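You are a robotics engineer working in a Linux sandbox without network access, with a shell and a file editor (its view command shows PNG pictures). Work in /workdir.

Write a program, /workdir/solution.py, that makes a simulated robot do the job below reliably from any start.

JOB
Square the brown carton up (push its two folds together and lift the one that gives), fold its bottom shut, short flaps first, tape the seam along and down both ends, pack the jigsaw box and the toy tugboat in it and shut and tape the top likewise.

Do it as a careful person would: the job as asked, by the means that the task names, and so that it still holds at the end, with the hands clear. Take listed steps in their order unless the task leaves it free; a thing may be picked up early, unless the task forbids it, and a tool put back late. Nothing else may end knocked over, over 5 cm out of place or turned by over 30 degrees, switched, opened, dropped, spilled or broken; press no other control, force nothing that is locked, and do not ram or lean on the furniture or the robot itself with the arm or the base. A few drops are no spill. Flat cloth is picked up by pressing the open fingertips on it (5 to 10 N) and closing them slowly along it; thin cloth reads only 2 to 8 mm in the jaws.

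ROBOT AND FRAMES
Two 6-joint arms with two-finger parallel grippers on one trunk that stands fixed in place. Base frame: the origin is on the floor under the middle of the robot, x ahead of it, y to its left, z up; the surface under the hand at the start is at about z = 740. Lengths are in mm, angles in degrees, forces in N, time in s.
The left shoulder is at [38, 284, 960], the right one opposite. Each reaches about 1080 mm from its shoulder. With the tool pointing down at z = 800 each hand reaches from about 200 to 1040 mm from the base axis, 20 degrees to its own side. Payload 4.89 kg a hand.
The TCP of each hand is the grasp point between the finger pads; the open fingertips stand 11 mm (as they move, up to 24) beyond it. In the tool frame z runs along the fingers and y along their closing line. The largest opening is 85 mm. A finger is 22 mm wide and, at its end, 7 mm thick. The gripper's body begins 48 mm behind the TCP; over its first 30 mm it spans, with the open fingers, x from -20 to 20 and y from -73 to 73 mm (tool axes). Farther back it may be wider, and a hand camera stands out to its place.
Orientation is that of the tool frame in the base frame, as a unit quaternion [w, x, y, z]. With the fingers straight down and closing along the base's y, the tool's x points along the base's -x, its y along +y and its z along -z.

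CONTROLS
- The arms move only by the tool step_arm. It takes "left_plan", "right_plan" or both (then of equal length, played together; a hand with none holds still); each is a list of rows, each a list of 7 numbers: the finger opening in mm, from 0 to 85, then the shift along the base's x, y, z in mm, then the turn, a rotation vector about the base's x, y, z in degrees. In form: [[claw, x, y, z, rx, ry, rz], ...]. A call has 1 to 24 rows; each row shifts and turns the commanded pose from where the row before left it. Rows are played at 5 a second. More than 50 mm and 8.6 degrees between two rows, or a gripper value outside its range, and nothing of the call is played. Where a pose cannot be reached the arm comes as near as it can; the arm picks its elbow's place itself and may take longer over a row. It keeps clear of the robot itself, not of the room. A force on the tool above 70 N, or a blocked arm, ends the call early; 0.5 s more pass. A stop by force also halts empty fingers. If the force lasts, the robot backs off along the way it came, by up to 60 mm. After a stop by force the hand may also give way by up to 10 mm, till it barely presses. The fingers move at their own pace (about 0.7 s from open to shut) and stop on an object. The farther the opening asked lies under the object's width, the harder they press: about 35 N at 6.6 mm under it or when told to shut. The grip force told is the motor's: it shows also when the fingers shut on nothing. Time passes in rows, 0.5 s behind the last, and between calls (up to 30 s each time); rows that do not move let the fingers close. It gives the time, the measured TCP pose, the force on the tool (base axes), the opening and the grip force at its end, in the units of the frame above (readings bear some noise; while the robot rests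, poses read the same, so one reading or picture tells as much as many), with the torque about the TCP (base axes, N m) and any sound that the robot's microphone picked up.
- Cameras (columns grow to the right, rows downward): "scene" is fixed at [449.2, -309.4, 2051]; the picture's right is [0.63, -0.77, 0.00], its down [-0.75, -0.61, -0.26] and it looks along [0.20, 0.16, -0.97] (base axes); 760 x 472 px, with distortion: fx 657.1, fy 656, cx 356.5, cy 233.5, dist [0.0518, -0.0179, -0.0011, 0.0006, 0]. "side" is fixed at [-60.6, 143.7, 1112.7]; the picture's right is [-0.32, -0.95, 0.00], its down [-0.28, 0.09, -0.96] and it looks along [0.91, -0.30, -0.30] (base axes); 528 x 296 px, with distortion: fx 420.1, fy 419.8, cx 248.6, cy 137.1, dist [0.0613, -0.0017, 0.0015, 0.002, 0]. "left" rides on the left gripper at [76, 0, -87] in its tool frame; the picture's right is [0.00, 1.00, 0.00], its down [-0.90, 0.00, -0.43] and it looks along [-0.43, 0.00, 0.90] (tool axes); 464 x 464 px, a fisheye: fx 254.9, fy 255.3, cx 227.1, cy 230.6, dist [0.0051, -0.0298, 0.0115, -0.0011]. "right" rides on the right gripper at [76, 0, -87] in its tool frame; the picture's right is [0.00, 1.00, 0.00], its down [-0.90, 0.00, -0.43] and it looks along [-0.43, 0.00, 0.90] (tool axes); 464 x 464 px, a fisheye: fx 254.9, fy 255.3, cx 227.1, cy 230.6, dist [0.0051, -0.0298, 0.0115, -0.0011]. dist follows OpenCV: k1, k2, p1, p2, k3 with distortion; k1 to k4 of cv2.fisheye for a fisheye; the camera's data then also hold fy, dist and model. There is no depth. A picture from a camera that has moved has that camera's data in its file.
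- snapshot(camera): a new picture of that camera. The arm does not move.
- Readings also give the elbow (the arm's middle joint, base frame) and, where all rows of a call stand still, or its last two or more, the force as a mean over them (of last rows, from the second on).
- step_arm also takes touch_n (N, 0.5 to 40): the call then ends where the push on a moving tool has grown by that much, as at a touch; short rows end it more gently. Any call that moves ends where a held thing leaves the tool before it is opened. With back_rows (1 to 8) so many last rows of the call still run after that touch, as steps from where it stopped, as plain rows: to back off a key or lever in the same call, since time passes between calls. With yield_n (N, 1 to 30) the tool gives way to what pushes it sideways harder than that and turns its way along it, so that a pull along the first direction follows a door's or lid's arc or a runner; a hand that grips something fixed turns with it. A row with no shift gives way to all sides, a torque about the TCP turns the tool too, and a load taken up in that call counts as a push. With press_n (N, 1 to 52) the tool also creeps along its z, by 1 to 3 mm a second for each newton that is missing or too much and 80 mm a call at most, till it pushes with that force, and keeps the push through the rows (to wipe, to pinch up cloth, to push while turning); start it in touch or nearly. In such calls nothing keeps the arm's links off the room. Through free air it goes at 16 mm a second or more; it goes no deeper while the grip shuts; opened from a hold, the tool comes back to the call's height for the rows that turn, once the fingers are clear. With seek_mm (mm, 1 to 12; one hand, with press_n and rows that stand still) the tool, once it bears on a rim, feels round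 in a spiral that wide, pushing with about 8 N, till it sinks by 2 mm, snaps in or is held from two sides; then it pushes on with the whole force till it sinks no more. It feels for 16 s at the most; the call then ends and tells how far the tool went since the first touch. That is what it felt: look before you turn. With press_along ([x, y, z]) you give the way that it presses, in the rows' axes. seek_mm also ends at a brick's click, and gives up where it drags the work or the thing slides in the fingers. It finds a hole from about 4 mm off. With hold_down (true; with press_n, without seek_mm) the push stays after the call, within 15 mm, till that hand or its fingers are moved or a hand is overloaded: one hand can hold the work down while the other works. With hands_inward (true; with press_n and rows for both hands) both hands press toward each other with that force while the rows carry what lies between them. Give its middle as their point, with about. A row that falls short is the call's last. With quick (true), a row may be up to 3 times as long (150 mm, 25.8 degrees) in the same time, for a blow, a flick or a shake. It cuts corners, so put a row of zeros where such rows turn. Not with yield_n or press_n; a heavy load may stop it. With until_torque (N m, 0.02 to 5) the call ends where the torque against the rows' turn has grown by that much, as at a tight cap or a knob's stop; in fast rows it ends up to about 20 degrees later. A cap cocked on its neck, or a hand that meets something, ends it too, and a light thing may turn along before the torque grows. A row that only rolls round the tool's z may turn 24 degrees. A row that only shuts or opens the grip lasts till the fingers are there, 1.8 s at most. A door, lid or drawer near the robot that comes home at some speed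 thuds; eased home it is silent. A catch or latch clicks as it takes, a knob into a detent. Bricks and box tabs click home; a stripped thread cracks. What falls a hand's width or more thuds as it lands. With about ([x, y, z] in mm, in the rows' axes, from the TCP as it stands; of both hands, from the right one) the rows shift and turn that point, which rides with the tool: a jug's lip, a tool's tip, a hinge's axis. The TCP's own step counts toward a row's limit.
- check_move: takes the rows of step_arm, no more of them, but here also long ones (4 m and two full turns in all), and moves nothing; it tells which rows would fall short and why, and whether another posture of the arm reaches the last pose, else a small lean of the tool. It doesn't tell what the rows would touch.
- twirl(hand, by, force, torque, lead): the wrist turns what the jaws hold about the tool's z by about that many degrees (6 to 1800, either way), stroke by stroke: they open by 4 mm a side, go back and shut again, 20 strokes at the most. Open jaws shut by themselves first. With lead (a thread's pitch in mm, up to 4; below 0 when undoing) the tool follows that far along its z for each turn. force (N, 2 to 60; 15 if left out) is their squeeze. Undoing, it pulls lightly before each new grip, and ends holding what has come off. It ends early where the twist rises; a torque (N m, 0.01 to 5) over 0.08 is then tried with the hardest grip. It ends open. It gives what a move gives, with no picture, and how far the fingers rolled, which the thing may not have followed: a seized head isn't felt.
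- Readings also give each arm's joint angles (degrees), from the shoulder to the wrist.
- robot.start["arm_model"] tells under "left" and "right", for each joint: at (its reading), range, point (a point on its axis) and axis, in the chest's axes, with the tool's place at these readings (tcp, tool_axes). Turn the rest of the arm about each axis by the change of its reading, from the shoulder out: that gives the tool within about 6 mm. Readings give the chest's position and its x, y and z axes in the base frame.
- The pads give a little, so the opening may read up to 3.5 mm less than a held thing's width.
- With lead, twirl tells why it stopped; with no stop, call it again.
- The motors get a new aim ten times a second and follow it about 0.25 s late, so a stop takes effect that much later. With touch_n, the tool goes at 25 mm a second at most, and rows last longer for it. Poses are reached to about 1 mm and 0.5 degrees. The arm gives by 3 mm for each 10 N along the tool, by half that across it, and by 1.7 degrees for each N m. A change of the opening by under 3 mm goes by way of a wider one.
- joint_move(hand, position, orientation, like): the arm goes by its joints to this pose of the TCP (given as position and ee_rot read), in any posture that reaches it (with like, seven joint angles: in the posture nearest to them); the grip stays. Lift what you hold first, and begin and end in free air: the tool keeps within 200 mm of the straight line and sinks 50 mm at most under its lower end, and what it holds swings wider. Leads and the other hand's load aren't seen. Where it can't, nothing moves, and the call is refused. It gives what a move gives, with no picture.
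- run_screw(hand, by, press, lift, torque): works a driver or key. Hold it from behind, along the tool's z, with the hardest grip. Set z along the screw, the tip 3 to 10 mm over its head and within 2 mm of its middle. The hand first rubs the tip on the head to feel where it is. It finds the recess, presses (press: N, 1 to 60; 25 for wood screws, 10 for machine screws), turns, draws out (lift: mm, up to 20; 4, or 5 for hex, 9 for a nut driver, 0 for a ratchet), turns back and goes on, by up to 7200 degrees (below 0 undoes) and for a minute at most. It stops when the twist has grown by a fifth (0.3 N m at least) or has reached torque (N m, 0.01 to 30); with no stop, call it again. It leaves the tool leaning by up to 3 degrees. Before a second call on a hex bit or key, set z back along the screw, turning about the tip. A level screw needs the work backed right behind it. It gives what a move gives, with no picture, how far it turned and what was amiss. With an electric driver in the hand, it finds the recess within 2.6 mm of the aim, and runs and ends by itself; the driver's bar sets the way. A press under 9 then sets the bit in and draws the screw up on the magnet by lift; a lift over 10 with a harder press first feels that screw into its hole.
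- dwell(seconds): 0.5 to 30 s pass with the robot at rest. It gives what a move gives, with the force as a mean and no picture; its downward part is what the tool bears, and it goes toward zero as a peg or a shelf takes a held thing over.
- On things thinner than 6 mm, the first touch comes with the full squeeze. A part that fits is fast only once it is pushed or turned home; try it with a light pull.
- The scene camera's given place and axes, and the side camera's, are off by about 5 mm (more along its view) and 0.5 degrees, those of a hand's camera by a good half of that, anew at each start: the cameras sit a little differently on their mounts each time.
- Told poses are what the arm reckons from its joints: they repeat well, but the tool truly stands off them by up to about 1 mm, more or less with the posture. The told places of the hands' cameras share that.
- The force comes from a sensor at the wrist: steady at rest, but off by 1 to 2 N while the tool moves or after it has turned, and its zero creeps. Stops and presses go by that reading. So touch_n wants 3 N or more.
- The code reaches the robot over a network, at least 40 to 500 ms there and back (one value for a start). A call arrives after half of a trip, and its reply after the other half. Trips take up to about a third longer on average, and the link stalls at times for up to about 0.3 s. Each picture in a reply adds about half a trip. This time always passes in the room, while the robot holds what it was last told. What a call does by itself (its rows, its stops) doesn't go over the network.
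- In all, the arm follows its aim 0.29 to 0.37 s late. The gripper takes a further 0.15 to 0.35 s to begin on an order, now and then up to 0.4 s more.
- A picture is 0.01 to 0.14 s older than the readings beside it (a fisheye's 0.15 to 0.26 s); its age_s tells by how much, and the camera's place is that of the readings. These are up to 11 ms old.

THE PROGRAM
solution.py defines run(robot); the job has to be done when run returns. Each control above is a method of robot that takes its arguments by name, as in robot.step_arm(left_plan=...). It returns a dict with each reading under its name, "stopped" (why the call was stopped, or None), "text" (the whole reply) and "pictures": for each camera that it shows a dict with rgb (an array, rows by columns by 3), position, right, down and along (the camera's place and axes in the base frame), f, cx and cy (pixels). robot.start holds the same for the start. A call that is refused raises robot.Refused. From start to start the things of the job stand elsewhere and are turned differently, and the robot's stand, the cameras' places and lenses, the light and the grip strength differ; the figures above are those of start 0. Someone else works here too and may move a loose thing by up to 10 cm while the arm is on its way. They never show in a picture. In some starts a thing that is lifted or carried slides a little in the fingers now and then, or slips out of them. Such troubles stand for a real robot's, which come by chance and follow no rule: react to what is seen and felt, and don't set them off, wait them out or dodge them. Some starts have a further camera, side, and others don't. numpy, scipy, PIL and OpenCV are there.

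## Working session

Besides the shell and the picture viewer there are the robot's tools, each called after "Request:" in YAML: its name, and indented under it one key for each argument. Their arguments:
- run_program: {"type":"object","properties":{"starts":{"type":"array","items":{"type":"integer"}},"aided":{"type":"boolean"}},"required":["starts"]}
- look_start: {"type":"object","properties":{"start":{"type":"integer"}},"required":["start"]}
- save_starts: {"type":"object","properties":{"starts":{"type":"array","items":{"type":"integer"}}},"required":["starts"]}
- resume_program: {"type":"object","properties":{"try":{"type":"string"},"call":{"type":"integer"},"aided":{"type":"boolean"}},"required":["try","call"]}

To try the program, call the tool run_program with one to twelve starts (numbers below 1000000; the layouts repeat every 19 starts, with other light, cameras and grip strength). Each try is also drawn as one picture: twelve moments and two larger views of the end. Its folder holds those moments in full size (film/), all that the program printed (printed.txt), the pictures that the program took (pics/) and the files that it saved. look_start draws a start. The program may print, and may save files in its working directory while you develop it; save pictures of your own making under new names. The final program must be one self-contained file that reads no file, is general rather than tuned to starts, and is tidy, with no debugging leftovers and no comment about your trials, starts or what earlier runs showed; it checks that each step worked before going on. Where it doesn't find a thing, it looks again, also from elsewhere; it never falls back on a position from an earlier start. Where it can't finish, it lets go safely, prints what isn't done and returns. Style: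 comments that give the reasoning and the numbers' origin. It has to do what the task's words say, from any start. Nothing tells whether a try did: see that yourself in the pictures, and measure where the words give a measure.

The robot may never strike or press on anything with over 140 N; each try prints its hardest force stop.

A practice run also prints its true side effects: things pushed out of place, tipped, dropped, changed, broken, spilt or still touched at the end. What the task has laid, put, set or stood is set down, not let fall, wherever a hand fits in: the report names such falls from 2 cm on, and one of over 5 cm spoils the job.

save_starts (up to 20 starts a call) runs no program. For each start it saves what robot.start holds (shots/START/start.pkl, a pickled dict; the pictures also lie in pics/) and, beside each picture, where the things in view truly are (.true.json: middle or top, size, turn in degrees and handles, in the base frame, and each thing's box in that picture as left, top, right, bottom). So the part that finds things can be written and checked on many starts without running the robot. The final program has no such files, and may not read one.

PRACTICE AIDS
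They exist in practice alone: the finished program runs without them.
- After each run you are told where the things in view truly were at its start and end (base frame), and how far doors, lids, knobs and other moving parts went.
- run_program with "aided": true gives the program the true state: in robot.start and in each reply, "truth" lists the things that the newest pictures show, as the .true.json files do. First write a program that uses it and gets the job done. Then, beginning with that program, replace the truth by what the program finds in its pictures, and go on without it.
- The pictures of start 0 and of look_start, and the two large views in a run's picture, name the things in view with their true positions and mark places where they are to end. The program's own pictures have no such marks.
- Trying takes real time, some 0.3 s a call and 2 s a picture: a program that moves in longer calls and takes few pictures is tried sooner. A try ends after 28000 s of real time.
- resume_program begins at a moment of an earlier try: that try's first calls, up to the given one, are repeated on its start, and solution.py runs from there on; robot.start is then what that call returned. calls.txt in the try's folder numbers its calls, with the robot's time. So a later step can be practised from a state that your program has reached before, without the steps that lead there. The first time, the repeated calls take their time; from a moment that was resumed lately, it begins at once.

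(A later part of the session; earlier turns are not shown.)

```bash
cd /workdir; cat src/p3_poses.py
```

```text
# ---------------------------------------------------------------- the hands' poses for each step
# A step is {hand: Aim}. These functions only describe poses, so that the planner can test the very
# poses that are run later.

GIVE = 0.35         # mm by which a fingertip yields sideways for each newton
SQUEEZE_GAP = 60    # two fingertips this far apart keep a fold or a wall from turning
FOLD_GAP = 25
# Heights of the long flaps' hinges: the carton stands first on its open top flaps, then on its bottom.
BOTTOM_UP, UPRIGHT = TABLE + 187, TABLE + 113
HOVER = 120.0               # from this high over its work a hand's camera sees all of it


def leaning(out, lean):
    """Fingers down, with the back of the hand and its camera leaning toward out."""
    return frame(-UP * cosd(lean) - out * sind(lean), out)


def touching(point, R, gap, edge=-1):
    """The pose that puts an edge of the fingertips (-1: the one away from the camera) at point."""
    return Aim(point - R @ [edge * FINGER_HALF_WIDTH, 0, tip_reach(gap)], R, gap)


def mirrored(left_side, make):
    """Both hands doing the same from opposite sides, so that the light carton isn't pushed away."""
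    return {'left': make(left_side), 'right': make(-left_side)}


def shifted(step, shift):
    return {hand: aim.plus(shift) for hand, aim in step.items()}


# Squaring. Seen from its open end the carton is a four-bar loop: front is the place of its front
# wall, opening the angle between that wall and the left one, tilt the right wall's slope.

def fold_span(opening):
    return np.sqrt(LONG_HINGES ** 2 + SHORT_HINGES ** 2 + 2 * LONG_HINGES * SHORT_HINGES * cosd(opening))


def level_tilt(opening):
    """The tilt that keeps the two folds about level, with the carton on one edge like a diamond."""
    level = np.degrees(np.arctan2(LONG_HINGES * sind(opening), SHORT_HINGES + LONG_HINGES * cosd(opening)))
    return level - max(0, opening - 90) / 5


def on_folds(front, opening, tilt, force=None, leans=(9, 18)):
    """Fingertips against the two folds, pressing with force.

    By default that is what the creases need to give (0.65 N m), but 36 N at most while they lie in line.
    """
    if force is None:
        lever = LONG_HINGES * SHORT_HINGES * sind(opening) / fold_span(opening) - BOARD
        force = min(36, 650 / max(lever, 1))
    hinge, u = front.at(LONG_HINGES / 2, 0, TABLE + BOARD), front.u
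    left = hinge + LONG_HINGES * (sind(opening - tilt) * UP - cosd(opening - tilt) * u)
    right = hinge + SHORT_HINGES * (sind(tilt) * UP + cosd(tilt) * u)
    press = unit(right - left) * force * GIVE
    # The more leaning right hand is also pushed up by the load, by a quarter as much.
    return {'left': touching(left + press, leaning(-u, leans[0]), SQUEEZE_GAP),
            'right': touching(right - press - UP * force * GIVE / 4, leaning(u, leans[1]), SQUEEZE_GAP)}


def beside_folds(front, away, height):
    flat = on_folds(front, 2, 0, 0, (9, 12))
    return {'left': flat['left'].plus(UP * (height - 8) - front.u * away),
            'right': flat['right'].plus(UP * height + front.u * away)}


OVERBEND = 126      # the creases spring back by 60 degrees, less when held; they stop dead at 135
LANDED = 80         # about where they come to rest after that


def landing(front):
    """From the diamond, roll the carton onto its front wall while the creases still push back."""
    steps = [on_folds(front, a, level_tilt(a), 2) for a in (114, 104)]
    return steps + [on_folds(front, a, tilt, 2, (lean, 18))
                    for a, tilt, lean in ((97, 66, 11), (93, 72, 13), (89, 78, 15), (85, 84, 17))]


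def leaving_folds(front):
    """The right hand follows its fold while the creases relax, then both go up and out."""
    left = landing(front)[-1]['left']
    right = [on_folds(front, a, a, 0)['right'].plus(front.u * (85 - a) * 0.7) for a in (76, 64)]
    return [{'right': right[0]}, {'right': right[1]},
            {'left': left.plus(UP * 5 - front.u * 15), 'right': right[1].plus(front.u * 10)},
            {'left': left.plus(UP * 190 - front.u * 30), 'right': right[1].plus(UP * 60 + front.u * 10)}]


def front_of(middle, opening):
    """The place of the front wall, from that of the lying carton's middle."""
    return middle.moved(-SHORT_HINGES / 2 * cosd(opening))


def pinching(box, opening, pitch, camera_side, gap):
    """Both hands 22 mm deep on the upright short flaps of the carton that stands bottom up."""
    wall = heading(box.yaw + opening)
    R = frame(-UP * cosd(pitch) - wall * sind(pitch), wall * camera_side)
    return mirrored(-box.u, lambda out: Aim(box.at(z=BOTTOM_UP + FLAP - 22) + out * LONG_HINGES / 2
                                            + cross(wall, UP) * (out @ box.u) * BOARD / 2, R, gap))


# A crease springs back by 60 to 70 degrees, less when it has been held. The short flaps have to stay
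# down within a few degrees of level, or the long ones jam on their edges.
OVERFOLD = 154
Fold = namedtuple('Fold', 'long left_side sway')


def on_flaps(box, hinge, fold, angle, outward=False):
    """Fingertips on two opposite flaps, where these stand at angle (0 is upright, 90 shut).

    The hands lean apart so as not to meet; sway leans both toward the robot, for more reach. The
    fingertips stroke down the flaps as they go, which holds the light carton down on the table.
    """
    axis, half, lean = (box.v, HALF_WIDE, 25) if fold.long else (box.u, HALF_LONG, 8)
    middle = box.at(z=hinge if fold.long else hinge - SHORT_HINGE_DROP)
    radius = np.interp(abs(angle), (0, 60, 100, 150), (62, 43, 43, 43) if fold.long else (64, 46, 46, 54))

    def make(out):
        R = leaning(out, lean - fold.sway if out[0] > 0 else lean + fold.sway / 4)
        face = (cosd(angle) * out + sind(angle) * UP) * (-1 if outward else 1)
        point = middle + out * half + radius * (cosd(angle) * UP - sind(angle) * out)
        # The edge that touches the flap is to be equally high on both hands, however they lean.
        point += UP * R[2, 0] * FINGER_HALF_WIDTH * max(cosd(angle), 0) * (-1 if outward else 1)
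        return touching(point + face * (BOARD / 2 + FINGER_HALF_WIDTH * abs(face @ R[:, 0])), R, FOLD_GAP, 0)
    return mirrored(fold.left_side * axis, make)


def outside_flaps(box, hinge, fold):
    """Where folding begins: the long top flaps have been spread for packing, the others are upright."""
    return on_flaps(box, hinge, fold, -48 if fold.long and hinge == UPRIGHT else -18)


def backed(step, mm):
    return {hand: aim.back(mm) for hand, aim in step.items()}


def across_seam(box, hinge):
    """The open left hand with a fingertip on each long flap, near the end where the tape finishes."""
    return touching(box.at(-85, 0, hinge + 2), leaning(-box.u, 20), 85, 1)


def beside_seam(box, hinge, swing):
    """The left hand on the flap that the gun has taped down already, out of the gun's way."""
    return touching(box.at(40, 58, hinge + 2), leaning(heading(box.yaw + 90 + swing), 30), FOLD_GAP, 1)


# The gun is held by its handle, just behind the roll, with the hand leaning 45 degrees toward the
# handle's end: that reaches farthest, and the hand's camera sees the roller.
GUN_GRIP = Aim(np.array([-50.0, -17.0, 2.0]), frame(np.array([1.0, 0, -1]), np.array([1.0, 0, 0])), 55)
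GUN_BALLS = np.array([(*GUN_HUB, 58), (100, -35, 0, 26), (*GUN_ROLLER, 16), (-100, -17, 0, 18), (-138, -17, 0, 18)])
GUN_LOAD = np.column_stack([(GUN_BALLS[:, :3] - GUN_GRIP.p) @ GUN_GRIP.R, GUN_BALLS[:, 3]])
ROLLER_RADIUS, HANDLE = 12.0, 22.0


def on_gun(gun):
    return gun.pose(GUN_GRIP.plus(UP * GUN_MIDDLE))


def gun_axes(box, pitch):
    """The gun's axes when it is drawn along -u, its handle leaning that way by pitch."""
    nose = box.u * sind(pitch) - UP * cosd(pitch)
    return np.array([nose, cross(-box.v, nose), -box.v]).T


def holding_gun(box, roller, pitch):
    axes = gun_axes(box, pitch)
    return Aim(roller + axes @ (GUN_GRIP.p - GUN_ROLLER), axes @ GUN_GRIP.R, 0)


def rolling(box, hinge, u, height, pitch):
    """The roller's middle at u along the seam and at height over the shut flaps."""
    return holding_gun(box, box.at(u, 0, hinge + 2 + height), pitch)


END = HALF_LONG + BOARD / 2 + ROLLER_RADIUS     # u of the roller's middle on an end wall
TAIL = 53.0                                     # how far down each end the tape goes
HAND_OVER = 60.0                                # u of the roller when the left hand changes place

Clamp = namedtuple('Clamp', 'long left_side first last')


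def clamping(box, middle, clamp, pitch, extra):
    """Fingertips on two opposite walls, extra mm off them, pitched about the line between them."""
    axis, half = (box.v, HALF_WIDE) if clamp.long else (box.u, HALF_LONG)
    axis = axis * clamp.left_side
    down = rot(axis, pitch) @ -UP
    # Leaning out by 32 degrees keeps the hands' bodies off the walls and the flaps.
    return mirrored(axis, lambda out: touching(middle + out * (half + BOARD / 2 + extra),
                                               frame(down * cosd(32) - out * sind(32), out), SQUEEZE_GAP))


def tipping_heights(clamp):
    """Height of the walls' middle bottom up, on its side and upright, and while it turns."""
    side = HALF_LONG if clamp.long else HALF_WIDE
    return (TABLE + HALF_TUBE, TABLE + side + BOARD / 2, TABLE + HALF_WALL + 1,
            TABLE + np.hypot(side, HALF_TUBE) + 14)


def on_its_side(clamp):
    """The carton with its bottom shut, after the first quarter turn from bottom up."""
    axis = np.array([0, 1.0, 0]) if clamp.long else np.array([1.0, 0, 0])
    turn = rot(axis * clamp.left_side, clamp.last - clamp.first)
    return Shape([part @ turn.T + UP * (tipping_heights(clamp)[1] - TABLE) for part in panels(90, (90, 90))], 'card', 360)


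TOY_GRIPS = {'jigsaw box': (JIGSAW, 39.0, 55.0), 'toy tugboat': (TUGBOAT, 35.0, 43.0)}   # TCP height, width
BLOCKS = {'carton': FLAT_CARTON.parts, 'gun': GUN_BLOCKS, 'jigsaw box': JIGSAW.parts,
          'toy tugboat': [cuboid(both(54), both(23), (0, 46))]}
# The toys lie across the carton, side by side. The hand spans 150 mm from its back to its camera,
# as much as the carton is wide; held this far off their middle, it is centred when they are.
TOY_OFFSET, BOX_FLOOR = 17.0, 8.0
# Their u in the carton leaves room for a finger between them, and for the short flaps to swing past.
TOY_PLACES = {'jigsaw box': 24.0, 'toy tugboat': -46.0}


def toy_grip(name, flip, tilt=0.0):
    """In the toy's own frame; flip tells toward which end the camera is."""
    _, height, width = TOY_GRIPS[name]
    along = heading(0) * flip
    return Aim(UP * height - along * TOY_OFFSET, rot(cross(UP, along), tilt) @ frame(-UP, along), width + 26)


def on_toy(name, place, flip):
    return place.pose(toy_grip(name, flip))


def into_box(name, box, hand, flip):
    """The toy just over the flaps, and on the carton's floor."""
    inside = {hand: on_toy(name, box.moved(TOY_PLACES[name], 0, 90), flip).plus(UP * BOX_FLOOR).opened(0)}
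    return [shifted(inside, UP * 205), inside]


# Ways to drag a thing over the table: a pose in its own frame, and the width that the fingers pinch.
# With no width, two fingertips press on its top; rubber grips better than the table does.
Hold = namedtuple('Hold', 'aim width')


def presses(points, gap, leans, ahead=0):
    """Leaning any way, so many mm ahead of the points, with the camera on the upper side if it can be."""
    return [Hold(touching(point + out * ahead, frame(-UP * cosd(lean) - out * sind(lean), out * edge), gap, edge), None)
            for edge in (-1, 1) for lean in leans for point in points for out in map(heading, range(0, 360, 10))]


def toy_pinches(name):
    return [Hold(toy_grip(name, flip, tilt).plus(UP * -8), TOY_GRIPS[name][2] - 1)
            for tilt in (30, -30, 45, 58) for flip in (1, -1)]


HOLDS = {'carton': presses([(u, 0, 10) for u in (0, -50, 50)], 85, (10, 25, 40)),
         'gun': [Hold(Aim(np.array([u, GUN_GRIP.p[1], GUN_MIDDLE + 3]), rot(heading(90), -10) @ GUN_GRIP.R, 55), HANDLE)
                 for u in (-100, -130, -148)] + presses([GUN_HUB + UP * 2 * GUN_MIDDLE], 34, (55,), 17),
         'jigsaw box': toy_pinches('jigsaw box') + presses([(0, 0, 40)], 30, (30, 45, 60)),
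         'toy tugboat': toy_pinches('toy tugboat')}


def dragging(start, goal, hand, hold):
    return [{hand: start.toward(goal, k).pose(hold.aim)} for k in np.linspace(0, 1, 5)]


def hovering(step):
    """Where the hand's camera sees what the fingers are about to touch."""
    return {hand: aim.opened(85).back(90).plus(UP * 35) for hand, aim in step.items()}


def looking(target, eye, roll):
    """The pose that has the hand's camera at eye, looking at target, its picture's top toward roll.

    The camera is tipped 25.5 degrees toward the fingers, which fill the picture's bottom third, so
    the target is put 12 degrees above the middle.
    """
    sight = frame(target - eye, roll)
    R = rot(sight[:, 1], 25.5 - 12) @ sight
    return Aim(eye - R @ HAND_CAMERA, R, 85)


# ---------------------------------------------------------------- choosing where and how to work

class Planner:
    """Picks, for each step, the way of doing it that leaves the arms most room."""

    def __init__(self, room):
        self.room = room

    def squaring(self, front):
        steps = [beside_folds(front, 14, HOVER), beside_folds(front, 14, 0)]
        return self.room.margin(steps + [on_folds(front, a, level_tilt(a)) for a in (15, 70, OVERBEND)])

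    def taking_gun(self, gun):
        grip = {'right': on_gun(gun)}
        return self.room.margin([hovering(grip), grip, shifted(grip, UP * 80)], ignore=('gun',))

    def taking_toy(self, name, place, hands):
        """(margin, (hand, which way round))"""
        def steps(way):
            grip = {way[0]: on_toy(name, place, way[1])}
            return [hovering(grip), grip, shifted(grip, UP * 80)]
        return self.room.best(product(hands, (1, -1)), steps, ignore=(name,))

    def packing(self, name, box, hand, **kw):
        """(margin, which way round)"""
        return self.room.best((1, -1), lambda flip: into_box(name, box, hand, flip), ignore=('carton', name), **kw)

    def drag(self, name, start, goal):
        """(place, hand, hold) to drag a thing from start to goal, or as far toward it as one hold serves."""
        ways = [(hand, hold) for hold in HOLDS[name] for hand in HANDS]
        for share, turn in ((1, 1), (0.6, 0.6), (0.6, 0.3), (0.35, 0.35), (0.35, 0), (0.2, 0.2)):
            end = start.toward(goal, share)._replace(yaw=start.toward(goal, turn).yaw)

            def steps(way):
                path = dragging(start, end, *way)
                return [hovering(path[0]), path[0], path[2], path[4], hovering(path[4])]
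            way = self.room.best(ways, steps, enough=15, floor=0, ignore=(name,))[1]
            if way:
                return end, *way
        raise Failed(f'neither hand can drag the {name}')

    def nearer(self, name, start, room_at):
        """The least move of a thing that gives room to work on it: room_at(place) tells how much."""
        footprint = np.vstack([cuboid(*np.linspace(block.min(0), block.max(0), 7).T[:2], (10,)) for block in BLOCKS[name]])

        def free(place):
            # It may overhang the table's edge as long as its middle part doesn't.
            return min(self.room.gap(place.points(footprint), ignore=(name,)) - 12,
                       self.room.inside(place.points(footprint * 0.65)))

        least = min(0, free(start))
        moves = sorted(product(range(-200, 201, 20), range(-200, 201, 20), (0, -10, 10, -20, 20, -40, 40, -60, 60)),
                       key=lambda move: np.hypot(move[0], move[1]) + 2 * abs(move[2]))
        for wanted, move in product((20, 5), moves):
            goal = start.moved(*move)
            if (free(goal) > 0 and room_at(goal) > wanted
                    and all(free(start.toward(goal, k)) >= least for k in (0.25, 0.5, 0.75))):
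                return goal
        raise Failed(f"the {name} can't be brought within reach")

    def flaps(self, box, hinge, long, **kw):
        def steps(fold):
            outside = outside_flaps(box, hinge, fold)
            return [backed(outside, 65), outside] + [on_flaps(box, hinge, fold, a) for a in ((90,) if long else (90, OVERFOLD))]
        return self.room.best([Fold(long, side, sway) for sway in (0, 8, 14, 22) for side in (1, -1)], steps, **kw)

    def taping(self, box, hinge, **kw):
        def steps(swing):
            first, second = across_seam(box, hinge), beside_seam(box, hinge, swing)
            return [{'right': rolling(box, hinge, END + 18, -TAIL, 5)},
                    {'left': first, 'right': rolling(box, hinge, END + 18, 30, 8)},
                    {'right': rolling(box, hinge, HAND_OVER, ROLLER_RADIUS, 30)},
                    {'left': first.plus(UP * 25)}, {'left': second.plus(UP * 30)}, {'left': second},
                    {'right': rolling(box, hinge, -END, 0, 42)},
                    {'right': rolling(box, hinge, -END, -TAIL, 48)}]
        return self.room.best((0, 30, 55), steps, loads={'right': GUN_LOAD}, **kw)

    def tipping(self, box, clamps, stages, **kw):
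        """The clamp to tip the carton with; stages are indices into its tipping_heights."""
        def steps(clamp):
            heights = tipping_heights(clamp)
            poses = [(heights[3], 0, 0)]
            for first, last in zip(stages, stages[1:]):
                poses += [(heights[last] + 60, clamp.last, 50), (heights[last], clamp.last, 35),
                          (heights[first] + 130, clamp.first, 35), (heights[first], clamp.first, 35)]
            return [clamping(box, box.at(z=z), clamp, pitch, extra) for z, pitch, extra in poses]
        return self.room.best(clamps, steps, **kw)

    def standing(self, middle, **kw):
        """From lying to bottom up: the bottom flaps point along -v."""
        return self.tipping(middle, [Clamp(False, -1, -pitch, 90 - pitch) for pitch in (45, 57, 68, 33)], (1, 0), **kw)

    def turning_over(self, box, **kw):
        clamps = [Clamp(long, side, way * first, way * (first - 90))
                  for first in (45, 60, 72, 86) for way in (-1, 1) for long in (True, False) for side in (1, -1)]
        return self.tipping(box, clamps, (0, 1, 2), **kw)

    def carrying(self, box, spot, **kw):
        def steps(way):
            first, last = pinching(box, 90, *way, 50), pinching(spot, 90, *way, 50)
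            return [backed(first, 90), first, shifted(first, UP * 65), shifted(last, UP * 65), last]
        return self.room.best(product((0, -15, 15, -30, 30), (1, -1)), steps, **kw)

    def footing(self, place, half_u, half_v):
        """How far a footprint is from other things, and the points that take load from the table's edges."""
        grid = cuboid(np.linspace(-half_u, half_u, 7), np.linspace(-half_v, half_v, 7), (15,))
        loaded = 0.77 * np.array([(half_u, 0, 0), (-half_u, 0, 0), (0, half_v, 0), (0, -half_v, 0)])
        return min(self.room.gap(place.points(grid), ignore=('carton',)) - 10, self.room.inside(place.points(loaded)) - 8)

    def spot_margin(self, box, floor):
        """The least room over all the work on a carton that stands at box."""
        tests = (lambda **kw: self.taping(box, UPRIGHT, ignore=('carton', *TOY_GRIPS), **kw),
                 lambda **kw: self.taping(box, BOTTOM_UP, **kw),
                 lambda **kw: self.flaps(box, BOTTOM_UP, False, **kw),
                 lambda **kw: self.flaps(box, BOTTOM_UP, True, **kw),
                 lambda **kw: self.flaps(box, UPRIGHT, True, **kw),
                 lambda **kw: self.turning_over(box, **kw),
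                 lambda **kw: max((self.packing('jigsaw box', box, hand, **kw) for hand in HANDS), key=lambda way: way[0]))
        least = self.footing(box, HALF_LONG + 2, HALF_WIDE + 2)
        for test in tests:
            if least <= floor:
                break
            least = min(least, test(enough=min(least, 30), floor=floor)[0])
        return least

    def work_spots(self, around):
        """Places for the standing carton, roomiest first.

        The seam has to point roughly at the robot: the gun is drawn toward it, from nearly the right
        arm's full reach to where the elbow is folded.
        """
        spots = []
        for fine in (1, 2):     # in a tight place, search again on a finer grid
            for x, y, yaw in product(range(600, 790, 20 // fine), range(-210, 211, 35), range(-40, 21, 10 // fine)):
                box = Place(x, around.y + y, yaw)
                floor = max([0] + [margin - 12 for margin, _ in spots])
                margin = self.spot_margin(box, floor)
                if margin > floor:
                    spots.append((min(margin, 30), box))
            if any(margin > 12 for margin, _ in spots):
                break
        return sorted(spots, key=lambda spot: (-round(spot[0] / 4), spot[1].distance(around)))

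    def landing_for(self, front, spot):
        """(margin, place of the front wall) to lay the opened carton down, on its way to spot."""
        top = (0, None)
        shifts = sorted(product(range(-200, 201, 40), repeat=2), key=lambda d: np.hypot(*d))
        for (dx, dy), yaw in product(shifts, (-62, -75, -90)):
            place = Place(front.x + dx, front.y + dy, yaw)
            middle = place.moved(SHORT_HINGES / 2 * cosd(LANDED))
            margin = self.footing(middle, HALF_LONG + 20, HALF_TUBE)
            if margin > top[0]:
                diamond = on_folds(place, OVERBEND, level_tilt(OVERBEND))
                halfway = on_folds(front.toward(place, 0.5), OVERBEND, level_tilt(OVERBEND))
                steps = [shifted(halfway, UP * 50), shifted(diamond, UP * 50), landing(place)[-1], leaving_folds(place)[-1]]
                margin = min(margin, self.room.margin(steps, floor=top[0]))
            if margin > top[0]:
                margin = min(margin, self.standing(middle, floor=top[0])[0])
            if margin > top[0]:
                margin = min(margin, self.carrying(middle, spot, floor=top[0])[0])
            if margin > top[0]:
                top = (margin, place)
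            if top[0] >= 22:
                break
        return top
```

```bash
cd /workdir; cat src/p4_arms.py; cat dev/hook.py; cat dev/mk.py
```

```text
# ---------------------------------------------------------------- moving the arms

# Out of the scene camera's way and high over everything on the table.
PARKED = {'left': Aim(np.array([400.0, 400.0, 1130.0]), frame(-UP, heading(180)), 85),
          'right': Aim(np.array([380.0, -560.0, 1130.0]), frame(-UP, heading(180)), 85)}


def turn_between(first, second):
    return Rotation.from_matrix(second @ first.T).as_rotvec(degrees=True)


class Arms:
    """The robot's two arms: absolute moves, collision-free travel, forces and pictures."""

    def __init__(self, robot, room):
        self.robot, self.room = robot, room
        self.reading = robot.start
        self.aims = {hand: self.pose(hand) for hand in HANDS}   # where the hands are meant to be
        self.told = dict(self.aims)                             # what the robot's next rows start from
        self.loads = {}     # for each hand that holds something, that thing as balls
        self.sounds = []
        self.camera_errors = {}
        self.random = np.random.RandomState(0)

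    def pose(self, hand):
        w, x, y, z = self.reading[hand + '_ee_rot']
        return Aim(np.array(self.reading[hand + '_position'], float), Rotation.from_quat([x, y, z, w]).as_matrix(),
                   float(np.clip(self.reading[hand + '_finger_gap'], 0, 85)))

    def force(self, hand):
        return np.array(self.reading[hand + '_wrist_force'], float)

    def joints(self, hand):
        return np.delete(np.array(self.reading[hand + '_joint angles'], float), 2)  # the third isn't there

    def balls(self, hand, q=None, gap=None):
        return balls(hand, self.joints(hand) if q is None else q, self.pose(hand).gap if gap is None else gap,
                     self.loads.get(hand, NO_LOAD))

    def _call(self, control, **arguments):
        try:
            reply = getattr(self.robot, control)(**arguments)
        except self.robot.Refused as refusal:
            raise Failed(f'the robot refused a call ({refusal})') from None
        self.sounds += re.findall(r'heard: ([^\n]*)', reply['text'])
        return reply

    def view(self, camera):
        picture = self._call('snapshot', camera=camera)['pictures'][camera]
        view = View(picture, [self.balls(hand)[:FIRST_FINGER + 6] for hand in HANDS])
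        view.correct(self.camera_errors.get(camera, np.zeros(6)))
        return view

    def wait(self, seconds):
        self.reading = self._call('dwell', seconds=seconds)

    def _rows(self, steps, stride):
        """Cut steps into the ends of rows, for every hand that has to move."""
        displaced = [hand for hand in HANDS if self.told[hand] is not self.aims[hand]]
        here = {hand: self.told[hand] for hand in HANDS if hand in displaced or any(hand in step for step in steps)}
        rows = []
        for step in steps:
            goal = {hand: step.get(hand, self.aims[hand]) for hand in here}
            self.aims.update(goal)
            turns = {hand: turn_between(here[hand].R, goal[hand].R) for hand in here}
            count = int(np.ceil(max(max(norm(goal[hand].p - here[hand].p) / stride, norm(turns[hand]) / 8, 1e-6)
                                    for hand in here)))
            for k in np.arange(1, count) / count:
                rows.append({hand: Aim(here[hand].p + k * (goal[hand].p - here[hand].p),
                                       Rotation.from_rotvec(k * turns[hand], degrees=True).as_matrix() @ here[hand].R,
                                       goal[hand].gap) for hand in here})
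            rows.append(goal)
            here = goal
        return rows

    def move(self, *steps, stride=45.0, touch=None, settle=0):
        """Go through the steps in straight lines, stride mm a row.

        With touch, stop where a hand meets that force, and tell whether one did. settle adds still
        rows, after which the forces read true and a picture is sharp.
        """
        rows = self._rows(steps, stride)
        rows += rows[-1:] * settle
        for _ in range(len(rows) // 24 + 6):
            if not rows:
                return False
            chunk, rows = rows[:24], rows[24:]
            ends = {hand: [self.told[hand]] + [row[hand] for row in chunk] for hand in chunk[0]}
            plans = {hand + '_plan': [[float(b.gap), *map(float, b.p - a.p), *map(float, turn_between(a.R, b.R))]
                                      for a, b in zip(line, line[1:])] for hand, line in ends.items()}
            self.reading = self._call('step_arm', **plans, **({'touch_n': touch} if touch else {}))
            self.told.update(chunk[-1])
            text = self.reading['text']
            if not self.reading['stopped'] and not re.search('short by|out of reach', text):
                continue
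            # A stop makes the robot forget both hands' aims, and with them any pressing.
            for hand in HANDS if self.reading['stopped'] else chunk[0]:
                self.told[hand] = self.pose(hand)._replace(gap=self.told[hand].gap)
            stop = re.search(r'stopped in row (\d+) \((\w+) hand\): ([^;\n]*)', text)
            row, stopper, why = (min(int(stop[1]), len(chunk)), stop[2], stop[3]) if stop else (0, None, '')
            if 'held thing left' in why and stopper not in self.loads:
                # This is also told when open fingers merely stop pressing on something: go on.
                rows = self._rows(chunk[row - 1:] + rows, max(stride, 20) * 1.05)
                continue
            self.aims.update({hand: self.told[hand] for hand in HANDS if any(hand in step for step in steps)})
            if 'held thing left' in why:
                raise Failed(f'the {stopper} hand lost what it held')
            if 'as much as was asked' in why:
                return True
            raise Failed('an arm was stopped: ' + (why or 'it would not go all the way'))
        if rows:
            raise Failed('a move was stopped again and again')
        return False

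    def nudge(self, shifts, **options):
        return self.move({hand: self.aims[hand].plus(shift) for hand, shift in shifts.items()}, **options)

    def set_gap(self, gap, *hands):
        self.move({hand: self.aims[hand].opened(gap) for hand in hands})

    def tare(self):
        """The forces now. The sensors' zeros shift by up to 10 N as the hands turn."""
        self.wait(0.5)
        return {hand: self.force(hand) for hand in HANDS}

    def give_up_aims(self):
        """From here on, move from where the hands really are."""
        self.wait(0.5)
        self.aims = {hand: self.pose(hand)._replace(gap=self.aims[hand].gap) for hand in HANDS}

    def _room_at(self, joints, gaps, ignore):
        arms = {hand: self.balls(hand, joints[hand], gaps.get(hand)) for hand in HANDS}
        return min([self.room.clearance(arms[hand], ignore) for hand in gaps] + [apart(*arms.values()) + 10])

    @staticmethod
    def _between(waypoints):
        """Joint angles in small steps along straight lines through the waypoints."""
        for a, b in zip(waypoints, waypoints[1:]):
            # Weighted by how far each joint moves or turns the hand, so that a step fits in one row.
            count = int(max(np.abs(b[hand] - a[hand]) @ [.3, .3, .25, .13, .13, .12] for hand in HANDS)) + 1
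            for k in np.arange(1, count + 1) / count:
                yield {hand: a[hand] + k * (b[hand] - a[hand]) for hand in HANDS}

    def _route(self, start, goals, ignore, tries):
        """Waypoints from the joint angles start to the goals that keep clear of everything, or None."""
        end = {**start, **{hand: inverse(hand, aim) for hand, aim in goals.items()}}
        gaps = {hand: max(aim.gap, self.pose(hand).gap) for hand, aim in goals.items()}
        last = self._room_at(end, gaps, ignore)
        need = min(20, self._room_at(start, gaps, ignore), last) - 2

        def changed(joints, change):
            return {hand: np.clip(q + change * (hand in goals), JOINT_MIN, JOINT_MAX) for hand, q in joints.items()}
        # Leaning the upper arm back lifts the hand; after that, try detours at random.
        lift = np.array([0, -1, 0, 0, 0, 0])
        detours = [[]] + [[changed(start, lift * a), changed(end, lift * b)] for a, b in product((0, 8, 16, 30), repeat=2)][1:]
        halfway = {hand: (start[hand] + end[hand]) / 2 for hand in HANDS}
        detours += [[changed(start, lift * self.random.uniform(0, 15)),
                     changed(halfway, lift * 12 + self.random.normal(0, 18, 6)),
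                     changed(end, lift * self.random.uniform(0, 15))] for _ in range(tries)]
        for detour in detours if last > -5 else []:
            waypoints = [start, *detour, end]
            if all(self._room_at(joints, gaps, ignore) >= need for joints in self._between(waypoints)):
                return waypoints
        return None

    def travel(self, goals, ignore=(), settle=1):
        """Take the hands through free air to the goals ({hand: Aim}), together or else one by one."""
        if any(inverse(hand, aim) is None for hand, aim in goals.items()):
            raise Failed('a place is out of reach')
        orders = [[goals]]
        if len(goals) == 2:
            for first in HANDS:
                second = OTHER[first]
                orders += [[{first: goals[first]}, {second: goals[second]}],
                           [{second: PARKED[second].opened(goals[second].gap)}, {first: goals[first]}, {second: goals[second]}]]
        for tries, order in product((0, 60), sorted(orders, key=len)):
            waypoints = [{hand: self.joints(hand) for hand in HANDS}]
            for leg in order:
                route = self._route(waypoints[-1], leg, ignore, tries)
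                if route is None:
                    break
                waypoints += route[1:]
            else:
                steps = [{hand: Aim(*forward(hand, joints[hand])[:2], aim.gap) for hand, aim in goals.items()}
                         for joints in self._between(waypoints)]
                self.move(*steps[:-1], goals, stride=48, settle=settle)
                return
        raise Failed('found no free way for the arms')

    def park(self, *hands):
        goals = {hand: PARKED[hand].opened(0 if hand in self.loads else 85) for hand in hands
                 if norm(self.pose(hand).p - PARKED[hand].p) > 5}
        if goals:
            self.travel(goals, settle=0)
# ======== development hook: logging, checkpoints, watchdog
import os as _os, pickle as _pk, time as _time, threading as _th, traceback as _tb, base64 as _b64
_LOG=open('log.txt','a'); _T0=_time.time()
def log(*a): print(*a,file=_LOG,flush=True)
def _r(v,n=0): return str(np.round(np.asarray(v,float),n).astype(int if n==0 else float).tolist()).replace(' ','')
class _Spy:
    def __init__(s,robot,n): s._r=robot; s.n=n; s.start=robot.start; s.Refused=robot.Refused; s.T={}; s.t=0; s._see(robot.start); s.pics=0
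    def _see(s,r):
        s.t=r.get('t',s.t)
        if r.get('truth'): s.T={**s.T,**{o['name']:o for o in r['truth']}}; s.now={o['name']:o for o in r['truth']}
    def __getattr__(s,k):
        def f(**kw):
            s.n+=1; r=getattr(s._r,k)(**kw); s._see(r)
            odd=[l for l in r['text'].split('\n') if l and not l.startswith(('stops so far','left_','right_','chest','t:','truth','left joints allow','right joints allow')) and 'as much as was asked' not in l]
            if k=='snapshot':
                s.pics+=1; _pk.dump((r['pictures'][kw['camera']],_JOB.arms.reading and {q:v for q,v in _JOB.arms.reading.items() if q not in('pictures','truth')},dict(s.T),_JOB.arms.camera_errors.get(kw['camera'])),open(f'v{s.n:03d}_{kw["camera"]}.pkl','wb'))
            elif odd and odd!=['heard: rip'] and not(kw.get('touch_n') and len(odd)==1 and 'touch' in odd[0] and _os.environ.get('x','1')=='0'): log(f'   !{s.n}',' | '.join(odd).replace('; the commanded pose is now the measured one','')[:150])
            return r
        return f
def _state(T):
    s=''; c=T.get('brown carton')
    if c: s+=f"C{_r(c['centre'])} y{c['yaw']:.0f} t{c['tilt']:.0f} "
    for n in sorted(T):
        if 'now' in T[n] and 'carton' in n and abs(T[n]['now'])>1.5:
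            w=n.split()[2:]
            if w[1]=='wall':
                if w[0]=='left': s+=f"W={T[n]['now']:.0f} "
            else: s+=('K' if w[0]=='back' else w[0][0].upper())+w[1][0]+f"={T[n]['now']:.0f} "
    return s
def _true(T,name,shape):
    o=T.get({'carton':'brown carton','gun':'red tape gun'}.get(name,name))
    if not o: return None
    P=Place(*o['centre'][:2],o['yaw'])
    if name!='carton': return P
    if shape is FLAT_CARTON: return P.moved(75)
    k=T.get('brown carton back wall')
    if o['tilt']<45: return P.moved(75*cosd(180-k['now'])) if k else P
    k=T.get('brown carton back wall'); l=T.get('brown carton left wall')
    if not k: return None
    d=(np.array(k['centre'])-o['centre']); return Place(*(np.array(o['centre'])+d/2)[:2],o['yaw'])
def _wrap(cls,name,after):
    f=getattr(cls,name)
    def g(self,*a,**k):
        r=f(self,*a,**k); after(self,r,*a,**k); return r
    setattr(cls,name,g)
_fit=[None]
_refine0=refine
def refine(*a,**k):
    r=_refine0(*a,**k)
    if _fit[0] is None or r.match>_fit[0].match: _fit[0]=r
    return r
def _after_check(job,ok,name,*a,**k):
    p=job.places[name]; t=_true(_SPY.T,name,job.shapes[name]); f=_fit[0]; _fit[0]=None
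    log(f'  check#{_SPY.n} {name} {ok} m{f.match:.2f} s{f.seen:.2f}',_r(p),'' if t is None else 'err'+_r([p.x-t.x,p.y-t.y,wrap(p.yaw-t.yaw,180)],1),_state(_SPY.T) if name=='carton' else '')
_wrap(Job,'check',_after_check)
_wrap(Job,'find',lambda job,r,name,*a: log(f'  find#{_SPY.n}',name,_r(job.places[name])))
_wrap(Job,'plan_standing',lambda job,r,*a: log('  spot',_r(job.spot),'landing',_r(r)))
_wrap(Job,'calibrate_cameras',lambda job,p: log('  calib err',_true(_SPY.T,'carton',FLAT_CARTON) and _r(np.array(job.places['carton'])-_true(_SPY.T,'carton',FLAT_CARTON),1)))
_wrap(Job,'survey',lambda job,p: log('  edges',[(round(np.degrees(np.arctan2(n[1],n[0]))),round(o)) for n,o in job.room.edges],'leaflet',_r(job.room.blocks['leaflet'][0][0]),'true',_SPY.T.get('leaflet') and _r(_SPY.T['leaflet']['centre']),'shift',_r(job.scene_error)))
_wrap(Job,'gun_in_hand',lambda job,p: log('  gun in hand',_r(np.nan_to_num(p,posinf=999),1)))
_wrap(Job,'drag',lambda job,p,n,g: log('  dragged',n,'goal',_r(g),'now',_r(job.places[n])))
_wrap(Job,'let_go',lambda job,p: log('  let go',_state(_SPY.T)))
_sample=View.sample
def _s(self,c,p):
    r=_sample(self,c,p); f=sys._getframe(1).f_code.co_name
    if f=='check_tape': log(f'  tape#{_SPY.n} missing {(r<0.5).mean():.2f} unknown {np.isnan(r).mean():.2f}')
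    if f=='in_carton': log(f'  toy area {np.nansum(r)*25:.0f}')
    return r
View.sample=_s
_mv=Arms.move
def _move(self,*steps,**k):
    if TRACE and len(steps)>5 and sys._getframe(1).f_code.co_name in TRACE:
        for st in steps:
            r=_mv(self,st,**k); log('    ',_state(_SPY.T),*[_r(self.force(h)) for h in HANDS])
            if r: return r
        return False
    return _mv(self,*steps,**k)
import sys
if TRACE: Arms.move=_move
_wrap(Planner,'flaps',lambda s,r,*a,**k: None if k else log('   way',r[1],round(r[0])) if sys._getframe(2).f_code.co_name=='fold' and TRACE else None)
_RL=[]
_wrap(Roller,'go',lambda s,r,*a,**k: _RL.append(f'{a[-1][0]:.0f},{a[-1][1]:.0f}:{r[0]:.1f},{r[1]:.1f}'+('' if not s.error.any() else f'e{s.error[0]:.0f},{s.error[1]:.0f}')))
def run(robot):
    global _JOB,_SPY
    t=_th.Timer(WATCHDOG,lambda:_os._exit(3)); t.daemon=True; t.start()
    _SPY=spy=_Spy(robot,0); _JOB=job=Job(spy); first=0
    if RESUME:
        d=_pk.loads(_b64.b64decode(RESUME)); first=d['step']; spy.n=d['n']; spy.T={**d['T'],**spy.T}
        job.room.blocks,job.room.edges=d['room']; job.arms.camera_errors=d.get('cams',{})
        for k,v in d['job'].items(): setattr(job,k,_unpack(v))
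        job.arms.aims={h:Aim(*v) for h,v in d['aims'].items()}; job.arms.told=dict(job.arms.aims)
        if job.shapes['carton'].parts[0].shape==FLAT_CARTON.parts[0].shape and np.allclose(job.shapes['carton'].parts[0],FLAT_CARTON.parts[0]): job.shapes['carton']=FLAT_CARTON
    def checkpoint(k,name):
        if _RL: log('  roller',' '.join(_RL)); _RL.clear()
        log(f'== {k} {name} call {spy.n} t={spy.t:.0f} real={_time.time()-_T0:.0f}',_state(spy.T))
        _pk.dump(dict(cams=job.arms.camera_errors,step=k,n=spy.n,T=spy.T,room=(job.room.blocks,job.room.edges),aims={h:tuple(v) for h,v in job.arms.aims.items()},
            job={k:_pack(v) for k,v in vars(job).items() if k not in('room','plan','arms','steps')}),open(f'ck{k}.pkl','wb'))
    steps=job.steps()
    def wrapped(k,name,f):
        def g():
            checkpoint(k,name)
            try: return f()
            except Exception as e:
                if _RL: log('  roller',' '.join(_RL)); _RL.clear()
                fr=[x for x in _tb.extract_tb(e.__traceback__) if x.name not in('g','<lambda>')]
                log(f'  FAIL#{spy.n}',repr(e),' < '.join(f'{x.name}:{x.lineno}' for x in fr[::-1][:5]),_state(spy.T)); raise
        return g
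    job.steps=lambda:[(n,wrapped(k,n,f)) for k,(n,f) in enumerate(steps)][first:LAST]
    try:
        if hasattr(job,'work'): job.work()
        else:
            for n,f in job.steps(): f()
    except Exception as e: log('ABORT',repr(e))
    job.arms.view('scene')
    checkpoint(99,'end')
def _pack(v):
    if isinstance(v,tuple) and hasattr(v,'_fields'): return ('@',type(v).__name__,tuple(_pack(x) for x in v))
    if isinstance(v,dict): return {k:_pack(x) for k,x in v.items()}
    return v
def _unpack(v):
    if isinstance(v,tuple) and len(v)==3 and isinstance(v[0],str) and v[0]=='@': return globals()[v[1]](*[_unpack(x) for x in v[2]])
    if isinstance(v,dict): return {k:_unpack(x) for k,x in v.items()}
    return v
#!/usr/bin/env python3
"mk.py [last=N] [run step] : dev build of solution.py; with run+step resumes from that checkpoint"
import sys,glob,base64,pickle,os
sys.path.insert(0,'/workdir/dev'); from rd import *
a=sys.argv[1:]; last=None; wd=2400
for x in list(a):
    if x.startswith('last='): last=int(x[5:]); a.remove(x)
    if x.startswith('wd='): wd=int(x[3:]); a.remove(x)
res=None; trace=[]
for x in list(a):
    if x.startswith('trace='): trace=x[6:].split(','); a.remove(x)
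if a:
    run=rundirs(a[0])[0]; b=open(f'{run}/ck{a[1]}.pkl','rb').read(); res=base64.b64encode(b).decode(); print('resume',os.path.basename(run),'call',pickle.loads(b)['n'])
open('/workdir/dev/cfg.py','w').write(f'WATCHDOG={wd}\nLAST={last}\nTRACE={trace}\nRESUME={res!r}\n')
os.system('/workdir/dev/build.py cfg.py hook.py')
```

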